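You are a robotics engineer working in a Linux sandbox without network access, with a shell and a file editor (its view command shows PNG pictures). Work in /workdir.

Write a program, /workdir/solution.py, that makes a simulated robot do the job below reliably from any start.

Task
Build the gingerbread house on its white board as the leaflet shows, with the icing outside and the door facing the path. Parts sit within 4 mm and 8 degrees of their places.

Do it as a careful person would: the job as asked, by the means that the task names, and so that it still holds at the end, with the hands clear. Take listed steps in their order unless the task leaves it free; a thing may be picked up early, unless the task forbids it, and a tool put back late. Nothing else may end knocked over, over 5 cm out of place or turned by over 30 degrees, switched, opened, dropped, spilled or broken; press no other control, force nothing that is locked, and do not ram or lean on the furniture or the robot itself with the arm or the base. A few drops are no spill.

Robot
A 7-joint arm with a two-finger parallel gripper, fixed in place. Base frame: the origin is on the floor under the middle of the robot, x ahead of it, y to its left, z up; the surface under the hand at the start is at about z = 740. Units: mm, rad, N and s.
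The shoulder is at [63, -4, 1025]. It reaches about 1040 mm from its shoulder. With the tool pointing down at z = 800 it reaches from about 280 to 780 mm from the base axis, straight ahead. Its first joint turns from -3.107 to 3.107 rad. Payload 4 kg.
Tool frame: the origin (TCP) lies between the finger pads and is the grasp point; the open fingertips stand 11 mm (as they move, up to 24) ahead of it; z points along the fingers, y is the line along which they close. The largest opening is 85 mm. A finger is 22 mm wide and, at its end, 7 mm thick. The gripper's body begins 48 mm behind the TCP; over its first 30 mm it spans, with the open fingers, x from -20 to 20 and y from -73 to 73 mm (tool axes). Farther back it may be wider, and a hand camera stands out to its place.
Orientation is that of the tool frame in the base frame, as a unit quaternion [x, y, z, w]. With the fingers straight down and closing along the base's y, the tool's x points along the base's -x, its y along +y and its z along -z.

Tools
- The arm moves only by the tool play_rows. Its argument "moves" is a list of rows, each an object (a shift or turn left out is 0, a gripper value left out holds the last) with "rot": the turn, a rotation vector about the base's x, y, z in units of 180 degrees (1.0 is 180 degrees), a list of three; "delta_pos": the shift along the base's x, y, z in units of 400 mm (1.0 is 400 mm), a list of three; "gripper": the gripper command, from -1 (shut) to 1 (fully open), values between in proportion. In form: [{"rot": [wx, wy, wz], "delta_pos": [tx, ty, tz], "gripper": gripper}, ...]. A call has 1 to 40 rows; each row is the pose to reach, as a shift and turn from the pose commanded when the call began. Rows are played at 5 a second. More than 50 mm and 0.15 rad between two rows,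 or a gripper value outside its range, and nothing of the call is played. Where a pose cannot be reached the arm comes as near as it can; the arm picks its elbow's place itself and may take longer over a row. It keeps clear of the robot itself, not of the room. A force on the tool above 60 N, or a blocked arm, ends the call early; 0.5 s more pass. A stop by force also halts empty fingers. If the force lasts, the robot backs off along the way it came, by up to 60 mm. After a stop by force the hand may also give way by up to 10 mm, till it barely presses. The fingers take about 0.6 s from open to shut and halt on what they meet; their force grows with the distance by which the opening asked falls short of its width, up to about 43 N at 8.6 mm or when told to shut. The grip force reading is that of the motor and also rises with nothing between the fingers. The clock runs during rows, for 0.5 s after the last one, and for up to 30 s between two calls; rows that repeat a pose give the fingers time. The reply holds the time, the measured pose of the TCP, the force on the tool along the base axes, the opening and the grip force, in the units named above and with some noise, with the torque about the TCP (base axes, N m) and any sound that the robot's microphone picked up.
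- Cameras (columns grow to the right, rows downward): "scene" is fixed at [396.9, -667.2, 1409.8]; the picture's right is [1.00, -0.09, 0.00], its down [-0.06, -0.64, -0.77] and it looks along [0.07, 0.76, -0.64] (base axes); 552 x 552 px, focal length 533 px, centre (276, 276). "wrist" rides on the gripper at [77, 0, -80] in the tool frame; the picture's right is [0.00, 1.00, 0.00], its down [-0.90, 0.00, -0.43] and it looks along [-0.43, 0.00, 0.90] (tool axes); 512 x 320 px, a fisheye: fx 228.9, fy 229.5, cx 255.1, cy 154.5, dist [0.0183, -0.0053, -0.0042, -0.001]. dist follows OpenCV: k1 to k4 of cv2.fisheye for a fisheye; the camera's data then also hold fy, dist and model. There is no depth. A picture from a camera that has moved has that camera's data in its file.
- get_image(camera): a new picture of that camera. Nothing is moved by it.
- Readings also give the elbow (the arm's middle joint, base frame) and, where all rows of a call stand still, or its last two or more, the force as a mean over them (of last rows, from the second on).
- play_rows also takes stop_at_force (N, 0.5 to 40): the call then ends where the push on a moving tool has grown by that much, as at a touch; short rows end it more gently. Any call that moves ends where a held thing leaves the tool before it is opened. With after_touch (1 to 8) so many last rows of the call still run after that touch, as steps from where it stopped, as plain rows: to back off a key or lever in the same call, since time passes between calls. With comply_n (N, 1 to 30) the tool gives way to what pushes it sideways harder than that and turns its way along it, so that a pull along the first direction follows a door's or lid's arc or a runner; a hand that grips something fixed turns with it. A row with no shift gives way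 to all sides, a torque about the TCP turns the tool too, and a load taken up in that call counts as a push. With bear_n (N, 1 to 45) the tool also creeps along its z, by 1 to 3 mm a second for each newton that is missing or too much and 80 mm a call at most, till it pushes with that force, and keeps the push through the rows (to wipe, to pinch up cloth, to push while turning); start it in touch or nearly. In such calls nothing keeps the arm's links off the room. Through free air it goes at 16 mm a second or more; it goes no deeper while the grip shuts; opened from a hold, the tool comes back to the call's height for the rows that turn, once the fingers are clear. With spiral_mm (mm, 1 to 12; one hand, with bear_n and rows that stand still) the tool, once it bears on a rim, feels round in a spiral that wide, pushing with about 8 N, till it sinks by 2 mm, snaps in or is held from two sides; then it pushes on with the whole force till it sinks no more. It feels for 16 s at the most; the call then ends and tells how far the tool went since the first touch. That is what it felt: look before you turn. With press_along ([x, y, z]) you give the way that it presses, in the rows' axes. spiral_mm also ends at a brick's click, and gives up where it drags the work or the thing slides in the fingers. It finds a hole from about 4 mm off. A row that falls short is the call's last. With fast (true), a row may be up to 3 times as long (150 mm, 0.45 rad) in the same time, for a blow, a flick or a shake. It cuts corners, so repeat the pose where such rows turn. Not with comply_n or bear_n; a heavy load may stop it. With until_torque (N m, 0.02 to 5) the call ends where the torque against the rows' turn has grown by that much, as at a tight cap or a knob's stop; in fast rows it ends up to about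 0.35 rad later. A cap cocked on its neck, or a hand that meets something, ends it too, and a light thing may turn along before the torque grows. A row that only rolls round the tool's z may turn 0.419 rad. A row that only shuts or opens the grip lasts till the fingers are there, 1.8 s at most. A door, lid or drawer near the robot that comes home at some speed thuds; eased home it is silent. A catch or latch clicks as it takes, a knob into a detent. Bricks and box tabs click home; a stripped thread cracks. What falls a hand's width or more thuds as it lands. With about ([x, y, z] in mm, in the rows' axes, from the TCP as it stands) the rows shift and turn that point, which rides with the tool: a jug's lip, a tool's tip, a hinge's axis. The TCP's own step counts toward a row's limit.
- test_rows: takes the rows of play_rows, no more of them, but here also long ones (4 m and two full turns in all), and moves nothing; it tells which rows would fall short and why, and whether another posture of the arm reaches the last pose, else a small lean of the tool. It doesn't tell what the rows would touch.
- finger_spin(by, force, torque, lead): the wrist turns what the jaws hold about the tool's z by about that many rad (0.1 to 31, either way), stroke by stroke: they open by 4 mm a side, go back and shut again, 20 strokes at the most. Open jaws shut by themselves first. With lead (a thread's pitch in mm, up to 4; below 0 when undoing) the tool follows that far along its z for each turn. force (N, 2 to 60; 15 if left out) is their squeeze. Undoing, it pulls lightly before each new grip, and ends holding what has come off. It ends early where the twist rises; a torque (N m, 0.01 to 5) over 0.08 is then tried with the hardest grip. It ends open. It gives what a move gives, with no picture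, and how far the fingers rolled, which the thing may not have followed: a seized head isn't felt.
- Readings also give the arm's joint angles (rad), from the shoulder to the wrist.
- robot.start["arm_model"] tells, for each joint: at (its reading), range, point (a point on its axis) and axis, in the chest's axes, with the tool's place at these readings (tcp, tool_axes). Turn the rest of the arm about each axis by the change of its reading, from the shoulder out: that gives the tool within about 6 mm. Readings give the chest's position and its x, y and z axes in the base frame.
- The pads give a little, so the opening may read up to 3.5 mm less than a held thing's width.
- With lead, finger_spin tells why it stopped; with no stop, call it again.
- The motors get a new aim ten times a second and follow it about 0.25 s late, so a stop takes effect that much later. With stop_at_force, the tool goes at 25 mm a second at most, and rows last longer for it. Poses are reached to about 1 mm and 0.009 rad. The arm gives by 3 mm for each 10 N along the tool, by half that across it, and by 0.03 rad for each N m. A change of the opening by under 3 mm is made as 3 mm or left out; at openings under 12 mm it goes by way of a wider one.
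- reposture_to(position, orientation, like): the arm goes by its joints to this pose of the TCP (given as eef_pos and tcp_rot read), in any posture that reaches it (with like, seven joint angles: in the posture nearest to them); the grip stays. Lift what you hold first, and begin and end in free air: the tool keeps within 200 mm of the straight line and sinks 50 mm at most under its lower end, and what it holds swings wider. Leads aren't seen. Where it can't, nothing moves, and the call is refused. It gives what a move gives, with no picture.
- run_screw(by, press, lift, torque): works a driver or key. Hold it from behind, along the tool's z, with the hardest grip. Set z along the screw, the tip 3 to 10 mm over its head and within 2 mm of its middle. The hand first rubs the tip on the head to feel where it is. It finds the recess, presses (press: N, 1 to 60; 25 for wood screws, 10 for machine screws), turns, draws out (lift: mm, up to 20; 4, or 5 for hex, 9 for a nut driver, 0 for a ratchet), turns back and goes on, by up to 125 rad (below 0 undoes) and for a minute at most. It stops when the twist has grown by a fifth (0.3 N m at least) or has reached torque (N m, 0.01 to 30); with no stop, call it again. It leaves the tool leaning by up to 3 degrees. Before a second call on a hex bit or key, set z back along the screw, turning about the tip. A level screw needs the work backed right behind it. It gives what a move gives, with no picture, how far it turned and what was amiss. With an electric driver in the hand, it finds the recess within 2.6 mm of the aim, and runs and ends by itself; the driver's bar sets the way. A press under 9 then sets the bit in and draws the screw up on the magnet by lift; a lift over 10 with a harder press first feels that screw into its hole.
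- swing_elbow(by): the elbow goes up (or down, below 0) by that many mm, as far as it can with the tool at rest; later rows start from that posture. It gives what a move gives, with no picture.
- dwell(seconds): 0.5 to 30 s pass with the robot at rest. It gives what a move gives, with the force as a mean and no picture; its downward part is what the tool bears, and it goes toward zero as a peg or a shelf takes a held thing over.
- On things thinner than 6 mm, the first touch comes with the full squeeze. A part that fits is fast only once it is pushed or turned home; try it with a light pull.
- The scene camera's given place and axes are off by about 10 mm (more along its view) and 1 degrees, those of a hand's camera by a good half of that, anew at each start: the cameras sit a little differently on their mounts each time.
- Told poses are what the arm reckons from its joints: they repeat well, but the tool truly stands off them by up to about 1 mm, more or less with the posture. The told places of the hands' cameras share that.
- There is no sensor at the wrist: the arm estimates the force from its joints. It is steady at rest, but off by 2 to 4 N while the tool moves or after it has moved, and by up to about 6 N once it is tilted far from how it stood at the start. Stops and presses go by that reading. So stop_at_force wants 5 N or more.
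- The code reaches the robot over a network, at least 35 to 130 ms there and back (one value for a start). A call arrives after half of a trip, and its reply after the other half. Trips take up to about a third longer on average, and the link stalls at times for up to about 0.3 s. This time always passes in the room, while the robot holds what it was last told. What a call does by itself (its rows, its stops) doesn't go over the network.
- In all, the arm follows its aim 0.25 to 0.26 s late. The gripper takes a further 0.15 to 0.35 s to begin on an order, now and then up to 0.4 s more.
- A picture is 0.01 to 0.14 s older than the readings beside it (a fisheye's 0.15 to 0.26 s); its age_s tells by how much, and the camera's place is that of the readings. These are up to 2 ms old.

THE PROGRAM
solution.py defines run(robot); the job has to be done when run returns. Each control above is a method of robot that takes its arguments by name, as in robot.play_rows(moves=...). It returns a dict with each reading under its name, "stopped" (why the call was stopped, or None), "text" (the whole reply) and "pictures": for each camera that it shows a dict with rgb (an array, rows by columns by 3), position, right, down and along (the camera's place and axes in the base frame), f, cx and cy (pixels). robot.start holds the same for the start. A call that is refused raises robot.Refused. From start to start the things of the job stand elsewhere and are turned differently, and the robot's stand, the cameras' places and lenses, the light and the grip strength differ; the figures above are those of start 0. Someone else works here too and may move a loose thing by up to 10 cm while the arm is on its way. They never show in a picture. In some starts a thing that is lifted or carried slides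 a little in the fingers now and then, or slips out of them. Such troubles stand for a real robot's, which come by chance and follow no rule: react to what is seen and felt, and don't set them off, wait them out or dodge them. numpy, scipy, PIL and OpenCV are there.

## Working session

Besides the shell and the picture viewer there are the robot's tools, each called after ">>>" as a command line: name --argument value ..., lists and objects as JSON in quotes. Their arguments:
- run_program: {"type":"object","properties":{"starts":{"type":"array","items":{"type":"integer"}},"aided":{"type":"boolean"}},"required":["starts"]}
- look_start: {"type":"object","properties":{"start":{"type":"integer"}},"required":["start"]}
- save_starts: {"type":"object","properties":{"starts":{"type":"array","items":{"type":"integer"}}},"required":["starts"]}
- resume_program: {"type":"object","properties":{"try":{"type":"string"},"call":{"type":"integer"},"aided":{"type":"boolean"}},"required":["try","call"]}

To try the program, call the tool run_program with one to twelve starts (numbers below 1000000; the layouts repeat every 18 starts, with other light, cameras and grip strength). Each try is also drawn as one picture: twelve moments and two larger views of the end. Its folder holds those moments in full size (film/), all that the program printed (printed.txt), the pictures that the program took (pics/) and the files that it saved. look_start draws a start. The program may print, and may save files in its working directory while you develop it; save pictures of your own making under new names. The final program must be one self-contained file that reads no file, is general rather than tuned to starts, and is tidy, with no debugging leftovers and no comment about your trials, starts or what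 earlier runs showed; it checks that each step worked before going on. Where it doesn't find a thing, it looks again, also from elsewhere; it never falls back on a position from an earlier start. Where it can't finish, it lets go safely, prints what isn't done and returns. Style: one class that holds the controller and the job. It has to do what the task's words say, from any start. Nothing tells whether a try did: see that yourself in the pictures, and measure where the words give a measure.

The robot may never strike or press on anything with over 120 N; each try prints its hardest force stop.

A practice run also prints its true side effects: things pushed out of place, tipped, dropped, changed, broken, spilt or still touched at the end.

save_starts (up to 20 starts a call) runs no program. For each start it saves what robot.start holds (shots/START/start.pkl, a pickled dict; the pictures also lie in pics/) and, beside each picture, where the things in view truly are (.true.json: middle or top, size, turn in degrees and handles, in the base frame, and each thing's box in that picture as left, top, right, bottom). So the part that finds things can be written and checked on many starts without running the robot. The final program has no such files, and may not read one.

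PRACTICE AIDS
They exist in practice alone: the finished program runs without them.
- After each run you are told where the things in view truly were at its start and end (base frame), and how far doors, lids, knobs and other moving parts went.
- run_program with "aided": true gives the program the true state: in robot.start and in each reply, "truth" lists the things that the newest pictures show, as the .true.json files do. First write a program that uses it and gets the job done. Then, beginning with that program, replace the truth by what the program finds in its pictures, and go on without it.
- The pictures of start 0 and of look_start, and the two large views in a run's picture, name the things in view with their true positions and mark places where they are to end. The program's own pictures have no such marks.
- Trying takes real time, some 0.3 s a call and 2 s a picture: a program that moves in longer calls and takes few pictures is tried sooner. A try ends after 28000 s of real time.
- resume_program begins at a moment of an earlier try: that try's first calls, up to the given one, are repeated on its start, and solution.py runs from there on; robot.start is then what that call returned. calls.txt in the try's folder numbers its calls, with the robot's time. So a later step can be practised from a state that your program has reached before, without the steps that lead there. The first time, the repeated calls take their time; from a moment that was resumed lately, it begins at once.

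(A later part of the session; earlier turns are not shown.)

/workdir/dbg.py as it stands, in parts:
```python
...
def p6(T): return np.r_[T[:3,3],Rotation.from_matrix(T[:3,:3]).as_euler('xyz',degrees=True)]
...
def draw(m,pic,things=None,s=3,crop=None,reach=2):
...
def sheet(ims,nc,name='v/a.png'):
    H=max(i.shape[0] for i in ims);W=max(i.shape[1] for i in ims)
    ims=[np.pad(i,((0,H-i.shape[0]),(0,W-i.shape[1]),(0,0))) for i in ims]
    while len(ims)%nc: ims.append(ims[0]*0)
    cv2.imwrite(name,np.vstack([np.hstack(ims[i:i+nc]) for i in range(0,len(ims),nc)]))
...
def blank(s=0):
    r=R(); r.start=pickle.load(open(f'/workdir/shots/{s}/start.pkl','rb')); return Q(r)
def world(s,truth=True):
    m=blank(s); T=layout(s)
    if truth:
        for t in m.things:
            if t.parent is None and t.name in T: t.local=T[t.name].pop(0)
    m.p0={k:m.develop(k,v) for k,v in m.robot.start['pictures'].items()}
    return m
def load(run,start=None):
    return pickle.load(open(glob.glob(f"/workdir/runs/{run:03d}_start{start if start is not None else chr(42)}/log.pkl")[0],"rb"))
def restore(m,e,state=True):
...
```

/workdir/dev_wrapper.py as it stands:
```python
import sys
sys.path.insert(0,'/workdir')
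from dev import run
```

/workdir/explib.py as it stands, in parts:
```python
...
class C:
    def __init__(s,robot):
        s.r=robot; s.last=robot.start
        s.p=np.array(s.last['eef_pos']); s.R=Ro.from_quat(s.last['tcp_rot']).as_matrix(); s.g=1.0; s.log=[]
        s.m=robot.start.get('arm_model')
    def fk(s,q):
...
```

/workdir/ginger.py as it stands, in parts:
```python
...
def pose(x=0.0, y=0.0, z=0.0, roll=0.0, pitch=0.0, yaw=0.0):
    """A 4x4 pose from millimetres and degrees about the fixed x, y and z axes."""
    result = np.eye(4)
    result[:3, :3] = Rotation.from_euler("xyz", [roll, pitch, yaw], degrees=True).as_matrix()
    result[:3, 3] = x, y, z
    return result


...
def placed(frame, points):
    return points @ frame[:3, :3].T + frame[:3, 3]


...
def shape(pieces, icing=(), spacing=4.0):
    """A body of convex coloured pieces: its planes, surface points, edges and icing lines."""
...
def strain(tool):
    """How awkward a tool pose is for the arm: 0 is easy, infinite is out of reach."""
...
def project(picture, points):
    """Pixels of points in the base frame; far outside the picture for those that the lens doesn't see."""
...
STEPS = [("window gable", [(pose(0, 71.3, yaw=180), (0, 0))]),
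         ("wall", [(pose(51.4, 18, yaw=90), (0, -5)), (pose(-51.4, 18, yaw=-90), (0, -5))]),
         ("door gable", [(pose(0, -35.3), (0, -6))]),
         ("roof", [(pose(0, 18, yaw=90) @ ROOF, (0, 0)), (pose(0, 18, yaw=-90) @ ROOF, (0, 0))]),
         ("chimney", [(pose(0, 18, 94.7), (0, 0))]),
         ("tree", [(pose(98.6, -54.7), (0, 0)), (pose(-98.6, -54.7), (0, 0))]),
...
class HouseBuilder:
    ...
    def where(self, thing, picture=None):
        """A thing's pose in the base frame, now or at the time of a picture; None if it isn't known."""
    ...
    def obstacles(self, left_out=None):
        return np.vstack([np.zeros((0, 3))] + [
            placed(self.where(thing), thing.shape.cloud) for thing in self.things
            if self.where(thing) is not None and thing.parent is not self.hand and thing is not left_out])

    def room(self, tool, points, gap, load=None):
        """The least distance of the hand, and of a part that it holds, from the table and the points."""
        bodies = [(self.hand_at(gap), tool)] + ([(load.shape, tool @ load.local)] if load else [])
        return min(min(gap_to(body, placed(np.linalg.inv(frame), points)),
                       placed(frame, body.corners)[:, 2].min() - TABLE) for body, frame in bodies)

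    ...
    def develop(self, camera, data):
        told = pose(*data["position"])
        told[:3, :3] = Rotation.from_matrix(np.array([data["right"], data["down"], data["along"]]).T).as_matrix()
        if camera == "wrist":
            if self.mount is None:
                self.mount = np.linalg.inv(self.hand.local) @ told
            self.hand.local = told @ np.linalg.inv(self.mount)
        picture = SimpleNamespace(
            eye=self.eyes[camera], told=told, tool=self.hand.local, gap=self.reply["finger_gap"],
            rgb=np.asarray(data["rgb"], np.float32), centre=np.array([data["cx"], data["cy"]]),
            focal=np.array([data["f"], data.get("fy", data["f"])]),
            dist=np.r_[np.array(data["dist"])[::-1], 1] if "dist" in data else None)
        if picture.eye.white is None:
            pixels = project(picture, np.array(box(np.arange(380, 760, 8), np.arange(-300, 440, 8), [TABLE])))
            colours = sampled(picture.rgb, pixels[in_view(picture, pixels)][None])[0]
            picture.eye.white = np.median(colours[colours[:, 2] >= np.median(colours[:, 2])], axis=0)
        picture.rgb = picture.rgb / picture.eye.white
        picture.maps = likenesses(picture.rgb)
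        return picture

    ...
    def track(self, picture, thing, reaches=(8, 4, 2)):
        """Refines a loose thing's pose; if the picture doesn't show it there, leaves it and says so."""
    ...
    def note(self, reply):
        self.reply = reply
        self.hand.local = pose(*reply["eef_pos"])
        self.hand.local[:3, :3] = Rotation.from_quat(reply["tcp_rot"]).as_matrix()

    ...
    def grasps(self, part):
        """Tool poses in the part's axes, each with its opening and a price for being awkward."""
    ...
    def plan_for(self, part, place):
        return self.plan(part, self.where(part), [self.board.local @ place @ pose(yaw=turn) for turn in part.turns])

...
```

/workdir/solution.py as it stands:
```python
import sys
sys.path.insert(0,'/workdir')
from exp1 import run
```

```bash
cd /workdir && python - <<'E'
from dbg import *
for s in (9,3,2,4,7,10,11,13):
    L=load(17,s); m=blank(0); A=[];B=[];Rs=[]
    for i,e in enumerate(L):
        if e['camera']!='wrist': continue
        m.note(e['reply']); a=m.hand.local.copy()
        d=e['data']; Rc=Rotation.from_matrix(np.array([d['right'],d['down'],d['along']]).T).as_matrix()
        A.append(np.c_[a[:3,:3],np.eye(3)]); B.append(d['position']-a[:3,3]); Rs.append(a[:3,:3].T@Rc)
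    x=np.linalg.lstsq(np.vstack(A),np.concatenate(B),rcond=None)[0]; r=(np.vstack(A)@x-np.concatenate(B)).reshape(-1,3)
    x6=np.linalg.lstsq(np.vstack(A[:6]),np.concatenate(B[:6]),rcond=None)[0]
    Rm=Rotation.from_matrix(np.array(Rs))
    print(s,x,r.std(0),'first6',x6,'mount',p6(L[0]['state'][2]),Rm.mean().as_euler('xyz',degrees=True),np.degrees((Rm*Rm.mean().inv()).as_rotvec()).std(0))
    st=pickle.load(open(f'shots/{s}/start.pkl','rb')); print('    ',st['eef_pos'],st['tcp_rot'],st['arm_model'].get('tcp') if isinstance(st['arm_model'],dict) else '', st['pictures']['wrist']['position'])
print(L[0]['data'].keys(), repr(L[0]['data']['along']), L[0]['reply'].keys())
E
```

```text
9 [ 76.9   -0.02 -80.21   0.78   0.08  -0.33] [0.13 0.18 0.17] first6 [ 77.29   0.01 -78.29   0.66   0.07   1.59] mount [ 76.3   -0.19 -79.9  -25.49   0.03  90.07] [-25.48  -0.    90.  ] [0.04 0.05 0.05]
     [439.8, 319.4, 1047.8] [-0.002, 1.0, 0.0, 0.0] [439.7, 319.2, 23.0] [ 363.5  318.9 1127.7]
3 [ 76.96  -0.03 -79.92   0.16  -0.52  -0.06] [0.19 0.15 0.17] first6 [ 77.02  -0.07 -79.19   0.07  -0.62   0.74] mount [ 76.88  -0.55 -79.71 -25.39  -0.01  89.91] [-25.51   0.    89.95] [0.07 0.06 0.03]
     [459.5, 25.6, 1083.1] [0.001, 1.0, 0.0, 0.002] [459.4, 25.6, 58.3] [ 382.3   25.2 1162.5]
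2 [ 76.93  -0.02 -80.05   0.47   0.35  -0.22] [0.18 0.18 0.18] first6 [ 76.98  -0.01 -79.14   0.36   0.22   0.73] mount [ 76.34   0.3  -79.55 -25.55  -0.    90.06] [-25.47   0.03  90.04] [0.07 0.06 0.04]
     [257.6, 380.9, 1033.4] [0.0, 1.0, 0.0, 0.001] [257.6, 381.0, 8.4] [ 181.1  381.2 1112.8]
4 [ 76.96   0.03 -79.86   0.66  -0.13   0.04] [0.15 0.19 0.17] first6 [ 78.96   0.13 -72.51   0.59  -0.18   7.75] mount [ 76.34  -0.1  -80.05 -25.51  -0.01  90.02] [-25.46  -0.01  90.02] [0.06 0.05 0.05]
     [452.5, 301.6, 1059.4] [0.0, 1.0, 0.0, 0.001] [452.5, 301.7, 34.7] [ 376.   301.5 1139.3]
7 [ 76.96   0.01 -79.84   0.21   0.64  -0.02] [0.18 0.15 0.16] first6 [ 84.81   0.15 -50.8    0.27   0.58  30.  ] mount [ 76.34   0.55 -79.95 -25.49  -0.01  89.88] [-25.47   0.02  89.89] [0.06 0.07 0.05]
     [481.6, -151.1, 1002.4] [0.001, 1.0, 0.0, 0.001] [481.7, -151.0, -22.5] [ 405.1 -150.4 1082.2]
10 [ 76.94   0.02 -80.03  -0.68   0.33  -0.19] [0.16 0.14 0.15] first6 [ 82.84  -0.02 -58.02  -0.65   0.3   22.54] mount [ 77.6    0.6  -80.1  -25.46   0.02  90.02] [-25.48  -0.01  89.98] [0.04 0.04 0.05]
     [540.2, 58.6, 996.4] [0.0, 1.0, 0.0, 0.0] [540.1, 58.7, -28.4] [ 462.6   59.2 1076.5]
11 [ 76.93  -0.03 -79.88   0.54  -0.32  -0.02] [0.18 0.2  0.18] first6 [ 79.02   0.03 -71.37   0.23  -0.4    8.71] mount [ 76.5   -0.14 -79.9  -25.46   0.02  89.97] [-25.48  -0.01  89.97] [0.06 0.07 0.04]
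     [500.3, 57.8, 992.1] [0.0, 1.0, 0.001, 0.0] [500.2, 57.9, -32.8] [ 423.8   57.5 1072. ]
13 [ 77.13   0.14 -78.93   0.5   -0.08   1.  ] [0.11 0.13 0.22] first6 [ 82.18   0.11 -60.04   0.53  -0.06  20.44] mount [ 76.3    0.15 -80.   -25.5    0.06  89.95] [-25.47   0.02  89.92] [0.07 0.09 0.02]
     [426.4, 96.7, 1069.1] [-0.001, 1.0, 0.0, 0.0] [426.3, 96.7, 44.3] [ 350.1   96.7 1149.1]
dict_keys(['position', 'right', 'down', 'along', 'f', 'cx', 'cy', 'fy', 'dist', 'model', 'age_s', 'rgb']) array([ 0.63, -0.17, -0.76]) dict_keys(['stopped', 'text', 'clock', 'eef_pos', 'tcp_rot', 'force', 'mean force', 'ft_torque', 'finger_gap', 'gripper_force', 'joint angles', 'elbow', "joints allow a turn about the tool's z of", 'chest position', 'chest axes'])
```

```bash
cd /workdir && for s in 2 3 4 7 9 10 11; do echo == $s; python - <<E
import re
prev=None
for l in open('runs/017_start$s/dev.txt'):
    if l.startswith('#'): h=l.split()[:4]
    m=re.match(r'\s+TRUTH (.*?) \[(.*?)\] (\S+) (\S+) mine-true \[(.*)\]',l)
    if m:
        e=[float(x) for x in m.group(5).split()]
        if max(map(abs,e))>3 and (m.group(1),round(e[2]/3),round(e[0]/4),round(e[1]/4))!=prev: print(*h,l.strip()); prev=(m.group(1),round(e[2]/3),round(e[0]/4),round(e[1]/4))
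E
done 2>&1 | cut -c1-130 | awk '/^==/{n=0} {n++; if(n<14) print}'; grep -n -A12 "gripped tree" runs/017_start11/dev.txt | tail -n 14 | cut -c1-150
```

```text
== 2
#1 c4 t=8 calibrate TRUTH board [604.0, 119.0, 750.0] -74.0 0 mine-true [-2.6 -3.4  0.1]
#5 c14 t=43 survey TRUTH stick [642.0, -143.0, 781.0] -88.0 0 mine-true [ 4.3 -3.6 -0.9]
#5 c14 t=43 survey TRUTH chimney [706.0, -93.0, 767.0] -179.0 0 mine-true [ 2.2 -5.3  0.5]
#18 c50 t=126 put TRUTH window gable [680.0, 140.0, 811.0] 106.0 7 mine-true [-6.3 -1.5 -0.3]
== 3
#2 c7 t=18 calibrate TRUTH board [647.0, 104.0, 750.0] 93.0 0 mine-true [ 1.  -6.1  0.2]
#52 c141 t=271 put TRUTH chimney [631.0, 102.0, 933.0] -87.0 1 mine-true [ 0.2 -0.4 -3.5]
== 4
#1 c4 t=8 calibrate TRUTH board [548.0, 51.0, 750.0] -100.0 0 mine-true [-3.4 -6.6  0.1]
#5 c13 t=41 survey TRUTH stick [684.0, -177.0, 781.0] -91.0 0 mine-true [ 0.8 -4.1  1. ]
#18 c48 t=110 put TRUTH window gable [626.0, 37.0, 811.0] 80.0 7 mine-true [-5.3  0.9 -1.2]
== 7
#1 c4 t=7 calibrate TRUTH board [537.0, 122.0, 750.0] -7.0 0 mine-true [-6.6  0.3  0.1]
#18 c46 t=98 put TRUTH window gable [547.0, 200.0, 811.0] 173.0 7 mine-true [ 0.1 -6.4 -0.9]
== 9
#5 c14 t=43 survey TRUTH chimney [885.0, -223.0, 767.0] -138.0 0 mine-true [3.1 3.4 0.4]
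== 10
#1 c4 t=8 calibrate TRUTH board [534.0, 77.0, 750.0] -5.0 0 mine-true [-9.8 -4.9  0.1]
== 11
#1 c4 t=7 calibrate TRUTH board [509.0, 105.0, 750.0] 105.0 0 mine-true [-11.3  -0.8   0.1]
#2 c7 t=19 calibrate TRUTH board [509.0, 105.0, 750.0] 105.0 0 mine-true [-8.9 -1.4  0.2]
#58 c157 t=303 take TRUTH tree [391.0, 382.0, 807.0] -95.0 0 mine-true [ 0.9 -0.9  6.5]
#68 c187 t=348 put TRUTH tree [588.0, 25.0, 819.0] 105.0 2 mine-true [-0.1 -2.   4.4]
#69 c190 t=351 put TRUTH tree [588.0, 24.0, 797.0] 105.0 3 mine-true [-0.7 -1.5  4.5]
206:   gripped tree 6.80 26.20 [-1.74 -1.07  0.06  0.1  -0.06  0.13]
207-#57 c155 t=301 take wrist real=378 q=[ 0.6  0.8 -0.4  1.6  0.4  0.9  0.3]
208-     TRUTH tree [391.0, 381.0, 785.0] -95.0 0 mine-true [ 0.3  0.8 -0.3]
209-   hold tree 6.80 0.95 0.70 [ 1.47  1.03  0.4  -0.36 -0.04 -0.26] 2.37
210-#58 c157 t=303 take wrist real=381 q=[ 0.6  0.7 -0.5  1.6  0.4  0.9  0.3]
211-     TRUTH tree [391.0, 382.0, 807.0] -95.0 0 mine-true [ 0.9 -0.9  6.5]
212-   hold tree 6.80 0.79 0.68 [-1.69  0.05 -0.17  0.03  0.47 -0.01] 2.34
213-#59 c160 t=316 put wrist real=400 q=[ 0.2  0.7  0.2  1.5 -0.2  1.  -1.2]
214-     TRUTH tree [589.0, 24.0, 816.0] 106.0 1 mine-true [-0.6 -1.1  6. ]
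215-   hold tree 6.80 0.84 0.65 [-0.1  -0.    0.16  0.1   0.75  0.  ] 2.35
216-   track board 0.84 0.60 [-0.2   1.66  0.91 -0.16 -0.28  0.02]
217-#60 c163 t=320 put wrist real=405 q=[ 0.1  0.7  0.2  1.5 -0.2  0.9 -1.2]
218-     TRUTH tree [588.0, 24.0, 796.0] 105.0 1 mine-true [-0.4 -1.7  6.4]
```

```bash
cd /workdir && for s in 2 4 7; do echo == $s; awk '/^#16 /,/^#20 /' runs/017_start$s/dev.txt | cut -c1-150; done
```

```text
== 2
#16 c45 t=115 take wrist real=140 q=[ 1.   0.8  0.4  1.4 -0.3  1.   1.2]
     TRUTH wall [439.0, 396.0, 811.0] -77.0 0 mine-true [0.5 1.4 0.7]
   hold wall 6.80 0.96 0.77 [ 0.71 -0.06 -1.69  0.06  0.03  0.08] 3.73
#17 c47 t=123 put wrist real=150 q=[ 0.7  0.9  0.7  1.4 -0.6  1.1  0.4]
     TRUTH wall [604.0, 171.0, 822.0] -164.0 1 mine-true [ 1.3  1.3 -1.4]
   hold wall 6.80 0.89 0.78 [ 1.1  -0.02 -0.58  0.12  0.95  0.  ] 4.35
   track board 0.93 0.69 [-0.13 -0.17  0.37  0.07  0.07  0.1 ]
#18 c50 t=126 put wrist real=155 q=[ 0.7  0.9  0.7  1.3 -0.6  1.1  0.4]
     TRUTH window gable [680.0, 140.0, 811.0] 106.0 7 mine-true [-6.3 -1.5 -0.3]
     TRUTH wall [610.0, 174.0, 803.0] -164.0 1 mine-true [-0.3  0.1 -1.8]
   hold wall 6.80 0.87 0.75 [ 0.26  0.02 -0.24  0.03 -0.12 -0.04] 4.63
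   track board 0.49 0.54 [-0.    1.37  0.39 -0.01 -0.05 -0.36]
   entry wall [-1.08  0.02 14.19 -0.31  0.02 -0.08]
   short clock: 129.6 | eef_pos: [607.4, 173.3, 828.7] | tcp_rot: [0.991, 0.137, 0.003, -0.003] | force: [-0.5, 0.4, -0.5] | ft_torque: [0.06, 0.06, 0
   seated wall [ 1.83 -0.16  5.54 -0.11 -0.2  -0.12] [-0.5  0.4 -0.5]
#19 c53 t=130 put wrist real=162 q=[ 0.7  0.9  0.7  1.3 -0.6  1.1  0.4]
     TRUTH wall [609.0, 174.0, 794.0] -164.0 0 mine-true [-1.1  0.4 -1.3]
#20 c56 t=133 put wrist real=167 q=[ 0.7  0.9  0.7  1.3 -0.6  1.1  0.4]
== 4
#16 c43 t=101 take wrist real=126 q=[ 1.2  1.   1.   1.3 -0.9  1.3 -1.5]
     TRUTH wall [512.0, 357.0, 810.0] -82.0 0 mine-true [ 0.1 -0.3 -1.3]
   hold wall 6.80 0.90 0.82 [-0.06 -0.04  0.    0.03  0.02 -0.03] 2.64
#17 c45 t=107 put wrist real=135 q=[ 0.5  0.7  0.8  1.6 -0.6  1.   0.3]
     TRUTH wall [552.0, -2.0, 822.0] -11.0 0 mine-true [ 1.3 -0.5 -1.5]
   hold wall 6.80 0.76 0.86 [-0.28 -0.11  1.77  0.14  0.26  0.04] 2.68
   track board 0.96 0.67 [ 0.1   0.5   0.59  0.01 -0.03  0.13]
#18 c48 t=110 put wrist real=141 q=[ 0.5  0.8  0.8  1.7 -0.6  1.   0.4]
     TRUTH window gable [626.0, 37.0, 811.0] 80.0 7 mine-true [-5.3  0.9 -1.2]
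     TRUTH wall [559.0, -3.0, 799.0] -10.0 0 mine-true [ 1.6 -0.5  0.1]
   hold wall 6.80 0.93 0.89 [ 0.75  0.09 -1.34 -0.09 -0.16 -0.02] 2.76
   track board 0.46 0.53 [-0.58  0.78  0.29  0.01  0.01 -0.04]
   entry wall [ 2.79  0.19 11.85  0.12 -0.64  0.06]
   seated wall [-0.8  -0.52  0.22 -0.23  0.24 -0.03] [-3.5  0.3  0.9]
#19 c53 t=118 install wrist real=152 q=[ 0.5  0.7  0.8  1.6 -0.6  1.   0.3]
   track board 0.62 0.62 [ 0.26  0.68  0.3  -0.11  0.08  0.11]
   verify wall [0.94] 0.87 [0.21 0.1  0.   0.13 0.02 0.14]
   plan wall 28.82 [ 35.08   0.    68.82 180.   -10.   180.  ]
#20 c55 t=127 reach wrist real=159 q=[ 0.6  0.8  0.3  1.2 -0.4  1.1  1.5]
== 7
#16 c41 t=89 take wrist real=111 q=[ 0.5  0.8 -0.4  1.4  0.3  1.   0.7]
     TRUTH wall [483.0, 357.0, 811.0] -88.0 0 mine-true [ 0.4  0.6 -0.9]
   hold wall 6.80 0.87 0.54 [ 0.29 -0.08  0.3   0.07 -0.22  0.17] 2.13
#17 c43 t=94 put wrist real=120 q=[ 0.1  0.6 -0.4  1.8  0.3  0.8  0.9]
     TRUTH wall [488.0, 142.0, 821.0] -97.0 0 mine-true [-0.4  0.4 -0.6]
   hold wall 6.80 0.75 0.59 [ 0.31 -0.01 -0.09  0.08  0.07  0.04] 2.08
   track board 0.95 0.70 [0.46 0.16 0.66 0.06 0.15 0.02]
#18 c46 t=98 put wrist real=124 q=[ 0.1  0.6 -0.4  1.8  0.3  0.8  0.8]
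     TRUTH window gable [547.0, 200.0, 811.0] 173.0 7 mine-true [ 0.1 -6.4 -0.9]
     TRUTH wall [489.0, 149.0, 801.0] -97.0 1 mine-true [ 0.2 -0.  -0.5]
   hold wall 6.80 0.60 0.51 [-0.32  0.02 -0.66 -0.03  0.45  0.04] 1.96
   track board 0.56 0.58 [-0.    0.03 -0.09  0.08 -0.01 -0.05]
   entry wall [-1.79  0.05 13.52 -0.25  0.23  0.17]
   seated wall [ 1.31  0.08  0.08  0.32 -0.02  0.1 ] [-2.6 -1.6  0.2]
#19 c51 t=105 install wrist real=135 q=[ 0.1  0.6 -0.4  1.8  0.3  0.9  0.8]
   track board 0.64 0.63 [-0.16  1.84  0.18 -0.16 -0.09 -0.17]
   verify wall [0.91] 0.83 [ 0.24  0.16  0.03  0.2   0.02 -0.02]
   plan wall 29.69 [-35.08   0.    68.82 180.    10.   180.  ]
#20 c53 t=109 reach wrist real=140 q=[ 0.6  1.  -0.3  0.8  0.4  1.5  0.7]
```

```bash
cd /workdir && cp dev_wrapper.py solution.py && cat > plantest.py <<'E'
from dbg import *
import time
def srconly(m,part,frames,pts):
    ok=[]
    for g in m.grasps(part):
        for f in frames:
            s=max(strain(f@pose(z=z)@g.tool) for z in (0,part.hover))
            if np.isfinite(s) and all(m.room(f@pose(z=z)@g.tool,pts,g.gap)>5 for z in (0,20,40)):
                ok.append((round(g.price+s),tuple(p6(g.tool).round()[[0,2,4,5]].astype(int).tolist()))); break
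    return sorted(ok)
for s in (map(int,sys.argv[1:]) if len(sys.argv)>1 else range(18)):
    m=world(s); out=[]; t0=time.time()
    for name,places in STEPS:
        parts=[p for p in m.parts if p.name==name]; places=list(places)
        while parts:
            plans=[[m.plan_for(p,pl) for pl,_ in places] for p in parts]
            prices=[[getattr(x,'price',500) for x in r] for r in plans]
            order=min(itertools.permutations(range(len(parts))),key=lambda o:sum(prices[i][j] for i,j in enumerate(o)))
            first=min(range(len(parts)),key=lambda i:prices[i][order[i]])
            pr=prices[first][order[first]]; p=parts.pop(first); pl=places.pop(order[first])[0]
            out.append(f'{name[:4]}{pr:.0f}')
            if pr>=500:
                pts=m.obstacles(p)
                print('   ',s,name,'at',p6(m.where(p))[[0,1,5]],'src',srconly(m,p,[m.where(p)],pts)[:4],'\n        tgt',p6(m.board.local@pl)[[0,1,5]],srconly(m,p,[m.board.local@pl@pose(yaw=t) for t in p.turns],pts)[:3])
            p.parent,p.local=m.board,pl
    print(s,' '.join(out),f'{time.time()-t0:.0f}s')
E
python plantest.py
```

```text
0 wind9 wall3 wall28 door4 roof10 roof27 chim7 tree4 tree5 stic0 stic0 2s
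1 wind27 wall2 wall29 door14 roof2 roof2 chim16 tree4 tree4 stic0 stic0 1s
2 wind17 wall2 wall30 door1 roof1 roof5 chim2 tree1 tree1 stic6 stic7 5s
3 wind49 wall2 wall29 door23 roof1 roof3 chim20 tree4 tree4 stic2 stic9 2s
4 wind28 wall3 wall29 door6 roof0 roof4 chim13 tree0 tree1 stic10 stic14 7s
    5 window gable at [729.22 480.52 -76.  ] src [] 
        tgt [ 601.17  208.8  -147.  ] [(0, (0, 102, 0, 180)), (6, (-2, 102, 10, 180)), (6, (2, 102, -10, 180))]
    5 door gable at [671. 466. -76.] src [(57, (8, 99, -40, 180)), (57, (8, 99, 40, 0)), (64, (9, 98, -50, 180)), (64, (9, 98, 50, 0))] 
        tgt [659.23 119.39  33.  ] [(0, (0, 102, 0, 0)), (6, (-2, 102, -10, 0)), (8, (2, 102, 10, 0))]
5 wind500 wall4 wall29 door500 roof12 roof47 chim12 tree4 tree10 stic1 stic7 2s
6 wind9 wall1 wall29 door3 roof17 roof28 chim10 tree4 tree4 stic0 stic2 2s
7 wind12 wall0 wall30 door3 roof18 roof29 chim1 tree3 tree3 stic0 stic0 2s
    8 stick at [ 771.13 -310.02  -82.  ] src [(14, (-3, 76, -20, 60)), (17, (-4, 76, -20, 30)), (17, (-4, 76, 20, -150)), (18, (0, 76, -20, 90))] 
        tgt [700.92  89.46  82.  ] [(0, (0, 76, 0, -150)), (0, (0, 76, 0, -120)), (0, (0, 76, 0, -90))]
8 wind18 wall2 wall29 door10 roof1 roof4 chim11 tree4 tree4 stic19 stic500 11s
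9 wind24 wall0 wall30 door6 roof12 roof51 chim57 tree3 tree9 stic7 stic9 1s
10 wind15 wall4 wall27 door9 roof17 roof22 chim7 tree6 tree8 stic0 stic0 2s
11 wind9 wall1 wall29 door4 roof2 roof5 chim2 tree3 tree3 stic0 stic0 1s
    12 window gable at [703.67 444.27 -84.  ] src [(53, (8, 99, -40, 180)), (53, (8, 99, 40, 0)), (59, (9, 98, -50, 180)), (59, (9, 98, 50, 0))] 
        tgt [664.75  55.82 -14.  ] [(0, (0, 102, 0, 0)), (6, (-2, 102, -10, 0)), (6, (2, 102, 10, 0))]
12 wind500 wall0 wall57 door21 roof9 roof61 chim16 tree2 tree21 stic10 stic23 5s
13 wind2 wall0 wall30 door3 roof8 roof33 chim9 tree3 tree3 stic0 stic0 2s
14 wind5 wall2 wall28 door4 roof3 roof3 chim1 tree4 tree4 stic0 stic9 2s
15 wind8 wall3 wall27 door4 roof27 roof68 chim34 tree9 tree19 stic7 stic12 1s
    16 window gable at [731.18 344.84 -80.  ] src [(75, (9, 98, -50, 180)), (75, (9, 98, 50, 0)), (89, (10, 96, -60, 180)), (89, (10, 96, 60, 0))] 
        tgt [654.45 -74.87  15.  ] [(0, (0, 102, 0, 0)), (6, (-2, 102, -10, 0)), (6, (2, 102, 10, 0))]
16 wind500 wall1 wall30 door13 roof12 roof40 chim36 tree1 tree2 stic4 stic14 1s
    17 window gable at [740. 375. -90.] src [(49, (8, 99, -40, 180)), (49, (8, 99, 40, 0)), (55, (9, 98, -50, 180)), (55, (9, 98, 50, 0))] 
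        tgt [670.18  89.15  73.  ] [(0, (0, 102, 0, 0)), (0, (0, 102, 0, 180)), (6, (-2, 102, -10, 0))]
17 wind500 wall3 wall29 door17 roof2 roof21 chim9 tree0 tree0 stic1 stic6 2s
```

```bash
cd /workdir && for r in 002 003 004; do echo == $r; ls runs/${r}_start14 | tr '\n' ' '; head -n 30 runs/${r}_start14/printed.txt | cut -c1-170; done 2>&1 | head -n 70
```

```text
== 002
pics head: cannot open 'runs/002_start14/printed.txt' for reading: No such file or directory
== 003
calls.txt film film.png log.pkl pics printed.txt solution.py go [ 483.1  -21.8 1037.3] err [ 0.1 -0.4  0. ] [ 0.002  -0.0012 -0.0035] None 3.0 [2.065, 0.194, 2.288, 2.213, -0.428, 0.426, -2.766] [-0.1, -1.4, -0.4]
clock: 3.0
eef_pos: [483.2, -22.2, 1037.3]
tcp_rot: [0.068, 0.944, -0.022, 0.321]
force: [-0.1, -1.4, -0.4]
ft_torque: [0.52, -0.18, 0.21]
finger_gap: 85.0
gripper_force: 0.1
joint angles: [2.065, 0.194, 2.288, 2.213, -0.428, 0.426, -2.766]
elbow: [34.1, 82.9, 1437.1]
joints allow a turn about the tool's z of: [1.047, -6.283]
chest position: [0.0, 0.1, 1024.6]
chest axes: [[1.0, 0.0, 0.0], [0.0, 1.0, 0.0], [0.0, 0.0, 1.0]] dict_keys(['stopped', 'text', 'clock', 'eef_pos', 'tcp_rot', 'force', 'ft_torque', 'finger_gap', 'gripper_
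go [878.7 134.8 987.3] err [-1.   0.4 -1. ] [0.0004 0.0034 0.0022] None 7.8 [0.616, 1.265, 1.696, 0.789, -1.484, 1.222, -3.067] [0.2, -1.6, 0.4]
go [864.7  35.8 987.3] err [-1.3  0.2  0.3] [0.004  0.0012 0.0036] None 9.2 [0.559, 1.223, 1.644, 0.99, -1.534, 1.203, -2.787] [-1.1, 0.5, 0.0]
go [850.8 -63.2 987.3] err [-1.5  0.3  0.2] [ 0.0012 -0.003   0.0048] None 10.7 [0.436, 1.194, 1.611, 1.08, -1.599, 1.22, -2.567] [-0.7, 0.2, 0.4]
go [ 836.9 -162.2  987.3] err [-1.8  0.6  0.3] [ 0.0012 -0.003   0.0048] None 12.2 [0.271, 1.166, 1.553, 1.079, -1.632, 1.243, -2.405] [0.7, 0.1, 0.5]
go [ 798.7 -156.9  911.6] err [-1.3  1.1 -0.1] [ 0.0012 -0.003   0.0048] None 13.6 [0.365, 1.237, 1.518, 1.367, -1.759, 1.178, -2.18] [0.3, 0.0, 0.6]
go [812.6 -57.8 911.6] err [-1.5  0.8  0.2] [-0.0005 -0.0004  0.0042] None 15.0 [0.545, 1.257, 1.553, 1.368, -1.705, 1.124, -2.356] [0.9, -0.1, -0.3]
go [826.5  41.2 911.6] err [-2.   1.2  0. ] [-0.0005 -0.0004  0.0042] None 16.4 [0.688, 1.292, 1.587, 1.293, -1.632, 1.087, -2.59] [0.6, -0.1, -0.9]
go [840.4 140.2 911.6] err [-1.3 -0.3 -0.1] [ 0.0013 -0.0005  0.0049] None 18.6 [0.775, 1.335, 1.625, 1.133, -1.545, 1.082, -2.869] [-0.2, -0.5, 2.0]
go [797.5  95.7 840.3] err [-1.5  1.1 -0.5] [-0.0005 -0.0004  0.0042] None 20.8 [0.829, 1.393, 1.539, 1.433, -1.723, 0.99, -2.576] [0.5, -1.1, -0.2]
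go [ 769.7 -102.3  840.3] err [-1.4  0.1  0.3] [ 0.0012 -0.003   0.0048] None 22.8 [0.517, 1.344, 1.504, 1.58, -1.908, 1.133, -2.084] [-1.5, 1.2, 0.0]
taken dict_keys(['stopped', 'text', 'taken', 'truth', 'pictures'])
go [ 709.7 -102.3  990.3] err [-1.2  1.1 -0. ] [ 0.0012 -0.003   0.0048] None 24.6 [0.602, 1.087, 1.707, 1.648, -1.627, 1.29, -2.121] [-0.1, 0.8, 0.2]
go [ 520.    0. 1000.] err [-0.9  0.3  0.5] [ 0.    -0.004  0.004] None 26.5 [0.78, 0.974, 1.78, 1.543, -0.97, 1.756, -2.251] [1.1, -0.5, 1.2]
== 004
calls.txt film film.png log.pkl pics printed.txt solution.py rep [ 0.184  0.538 -0.     1.602  0.304  1.072 -1.91 ] 0.0 [532.    6.5 918.3] err [ 0.7 -0.1  0.1] [ 0.0039 -0.0024  0.0032] None 3.6 [0.206, 0.536, 0.037, 1.604, 0.281,
go [532.   33.9 824.6] err [-0.3  0.7 -0.3] [-0.0013 -0.0017 -0.0011] None 5.2 [0.428, 0.747, 0.14, 1.648, 0.412, 0.939, -2.168] [-0.9, 2.4, -0.8] 85.0 0.1 fk [-0.3 -0.4 
go [ 5.317e+02 -7.000e-01  8.608e+02] err [-0.1 -0.4  0.5] [-0.0025 -0.0026  0.0006] None 7.6 [-0.154, 0.574, -0.291, 1.761, 0.333, 0.789, -1.107] [-0.3, 0.0, -0.9] 85.0 
go [497.1  -1.  824.6] err [-0.5  0.2  0. ] [ 0.0009  0.0016 -0.0039] None 10.0 [0.155, 0.48, 0.211, 2.309, 0.887, -0.131, -0.895] [-0.2, 0.6, 0.8] 85.0 0.1 fk [ 0.1  0.1
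go [557.2  -1.  896.7] err [-0.  -0.1 -0.1] [0.004  0.0007 0.    ] None 12.6 [-0.361, 0.66, -0.585, 1.55, 0.4, 1.045, -0.328] [0.1, -0.3, 0.4] 85.0 0.1 fk [-0.5 -0.  -0.1
go [531.7  -1.3 860.8] err [0.1 0.2 0.4] [ 0.0025 -0.0026 -0.0006] None 15.0 [-0.553, 0.7, -0.787, 1.749, 0.557, 0.853, 0.33] [0.6, 0.8, 0.3] 85.0 0.2 fk [-0.  -0.3 -0.1]
go [532.  -35.9 824.6] err [ 0.4  0.  -0.6] [-0.0004  0.      0.    ] None 17.4 [-0.935, 1.105, -1.148, 1.613, 0.614, 1.012, 1.314] [-1.4, -0.1, 2.1] 85.0 0.1 fk [ 0.2  0
go [532.   24.6 857.5] err [0.7 0.2 0.3] [ 0.0015 -0.0029 -0.0012] None 19.4 [-0.36, 0.796, -0.873, 1.658, 0.831, 1.14, 0.763] [-0.3, -0.2, -0.3] 85.0 0.1 fk [-0.4 -0.5  
go [437.   -1.  789.6] err [ 0.3  0.2 -0.3] [ 0.0043 -0.0027 -0.0011] None 23.2 [0.302, 0.579, 0.426, 2.527, 0.572, -0.447, -0.574] [-0.9, 2.2, 0.6] 85.0 0.0 fk [0.7 0.  
go [487.   49.  789.6] err [-0.5  0.3  0.1] [ 0.0039 -0.0027  0.0009] None 24.6 [0.414, 0.595, 0.342, 2.358, 0.485, -0.26, -0.67] [-0.7, 0.9, 0.2] 85.0 0.0 fk [0.2 0.2 0.
go [487.  -51.  789.6] err [-0.2 -0.5 -0.3] [ 0.002  -0.0007  0.0004] None 26.2 [0.007, 0.588, 0.246, 2.353, 0.749, -0.311, -0.602] [-0.2, 1.9, 1.9] 85.0 0.1 fk [-0.3  0.
go [537.   -1.  789.6] err [-0.3  0.7 -0.2] [ 0.002  -0.0007  0.0004] None 27.7 [0.12, 0.621, 0.169, 2.206, 0.661, -0.161, -0.682] [-0.7, -1.9, 0.2] 85.0 0.0 fk [0.2 0.8 
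go [577.   -1.  789.6] err [-0.3  0.1  0.2] [ 0.002  -0.0007  0.0004] None 29.1 [0.024, 0.66, 0.042, 2.072, 0.693, -0.044, -0.696] [-1.6, -1.0, -0.3] 85.0 0.0 fk [-0.5  0
go [552.   89.  789.6] err [-0.3  0.3 -0. ] [-0.     -0.0007  0.    ] None 30.7 [0.405, 0.651, 0.229, 2.122, 0.515, -0.061, -0.773] [0.5, -0.9, -0.1] 85.0 0.1 fk [ 0.7 -0
go [552.  -91.  789.6] err [ 0.3 -0.2  0.4] [ 0.002  -0.0007  0.0004] None 32.7 [-0.307, 0.649, -0.073, 2.112, 0.939, -0.082, -0.695] [-0.6, 2.5, -0.1] 85.0 0.0 fk [-0.8 
go [552.5 -91.  789.6] err [-0.2 -0.2  0.3] [ 0.002  -0.0007  0.0004] None 33.7 [-0.307, 0.649, -0.073, 2.112, 0.939, -0.082, -0.695] [-0.7, 2.5, -0.2] 85.0 0.0 fk [-0.8 
go [553.  -91.  789.6] err [-0.1  0.   0.2] [ 0.002  -0.0007  0.0004] None 34.6 [-0.305, 0.649, -0.075, 2.108, 0.939, -0.08, -0.695] [-1.1, 2.5, -0.5] 85.0 0.0 fk [0.7 0.
go [552.5 -91.  789.6] err [0.5 0.  0.3] [ 0.002  -0.0007  0.0004] None 35.6 [-0.305, 0.649, -0.075, 2.108, 0.939, -0.08, -0.695] [-1.2, 2.4, -0.7] 85.0 0.1 fk [0.6 0.4 0
go [552.  -91.  789.6] err [-0.  -0.4  0.4] [ 0.002  -0.0007  0.0004] None 36.5 [-0.307, 0.649, -0.073, 2.112, 0.939, -0.082, -0.693] [-1.4, 2.6, -0.8] 85.0 0.1 fk [-0.5 
go [552.  -90.5 789.6] err [-0.4  0.1  0.2] [ 0.002  -0.0007  0.0004] None 37.5 [-0.302, 0.648, -0.07, 2.114, 0.935, -0.084, -0.693] [-1.0, 3.3, -0.7] 85.0 0.0 fk [-0.4  
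go [552.  -90.  789.6] err [-0.4 -0.4  0.2] [ 0.002  -0.0007  0.0004] None 38.5 [-0.302, 0.648, -0.07, 2.114, 0.935, -0.084, -0.693] [-1.0, 3.2, -0.7] 85.0 0.1 fk [-0.4  
go [552.  -91.  789.6] err [-0.4  0.7 -0.5] [ 0.002  -0.0007  0.0004] None 39.4 [-0.298, 0.649, -0.066, 2.114, 0.934, -0.087, -0.693] [-0.5, 2.4, -1.2] 85.0 0.0 fk [-0.  
go [552.  -91.  790.6] err [ 0.3 -0.1  0.1] [ 0.002  -0.0007  0.0004] None 40.4 [-0.309, 0.648, -0.079, 2.11, 0.939, -0.079, -0.695] [-0.4, 1.7, -1.1] 85.0 0.1 fk [ 0.3  
go [552.  -91.  789.6] err [ 0.1 -0.2 -0.2] [ 0.002  -0.0007  0.0004] None 41.3 [-0.305, 0.649, -0.073, 2.11, 0.937, -0.084, -0.693] [-1.1, 1.8, -0.5] 85.0 0.1 fk [1.1 0.
go [552.  -91.  889.6] err [-0.   0.2  0.3] [-0.     -0.0007  0.    ] None 42.7 [-0.771, 0.524, -0.719, 2.014, 0.784, 0.358, -0.494] [-0.9, 0.0, -1.0] 85.0 0.1 fk [0.5 0.
go [ 546.1 -307.   877.6] err [-0.1 -0.3 -0.1] [ 0.002  -0.0007  0.0004] None 44.7 [-1.279, 0.827, -0.949, 1.696, 0.717, 0.592, 0.101] [-1.0, -1.0, 0.0] 85.0 0.0 fk [ 0.1
go [ 546.  -307.   797.6] err [-0.1  0.7 -0.2] [ 0.002  -0.0007  0.0004] None 46.0 [-1.185, 0.913, -0.764, 1.759, 0.819, 0.384, 0.028] [-2.7, -0.6, 1.3] 85.0 0.0 fk [-0. 
go [ 591.5 -325.2  833.4] err [-0.4 -0.3  0.3] [ 0.0025 -0.0001 -0.0039] None 49.1 [-0.7, 1.306, -0.538, 0.363, 0.339, 1.813, -0.552] [-1.1, 1.0, -0.5] 85.0 0.0 fk [ 0.  
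go [ 408.1 -339.   877.6] err [ 0.1 -0.1  0.4] [0.002  0.0012 0.0004] None 52.1 [-1.684, 0.768, -1.059, 1.92, 0.635, 0.545, 0.367] [0.4, -0.1, 0.9] 85.0 0.0 fk [-0.5 -0.1
go [ 408.  -339.   797.6] err [-0.2  0.2 -0.1] [0.0039 0.0012 0.0009] None 53.4 [-1.55, 0.855, -0.822, 1.984, 0.759, 0.312, 0.302] [0.9, -0.2, -0.1] 85.0 0.1 fk [ 0.1 -1.
```

```bash
cd /workdir && python - <<'E'
from dbg import *
m=blank(0); ims=[]
for s,idx in ((10,(48,49)),(3,None),(11,None)):
    L=load(17,s)
    if idx is None:
        k=[i for i,e in enumerate(L) if e['state'][0][12][0]==-1]; idx=(k[0]-1,k[-1]) if s==3 else (k[0]-2,k[1])
    for i in idx:
        p=restore(m,L[i]); c=m.things[12]
        if c.parent is None: m.track(p,c)
        px=project(p,placed(m.where(c,p),c.shape.centre)); x,y=px.astype(int)
        ims.append(draw(m,p,[c],s=5,crop=(x-60,max(y-65,0),x+60,y+55)))
sheet(ims,3)
print([t for t in L[0]['truth'] if 'chim' in t['name']] or [t for e in L for t in e['truth'] if 'chim' in t['name']][0])
E
```

```text
   track chimney 0.82 0.96 [-0.03 -0.44 -0.   -0.01  0.04 -1.38]
   track chimney 0.52 0.96 [ 0.17 -0.53  0.    0.02  0.04 -0.62]
   track chimney 0.76 0.89 [ 0.02 -0.07 -0.03 -0.02 -0.01 -0.61]
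   track chimney 0.95 0.92 [-1.3  -0.63 -0.01  0.05 -0.04  2.33]
[{'name': 'gingerbread chimney', 'centre': [702.0, -145.0, 767.0], 'size': [36.0, 19.0, 55.0], 'yaw': 5.0, 'tilt': 0, 'foot_top_z': [740.0, 795.0]}]
```

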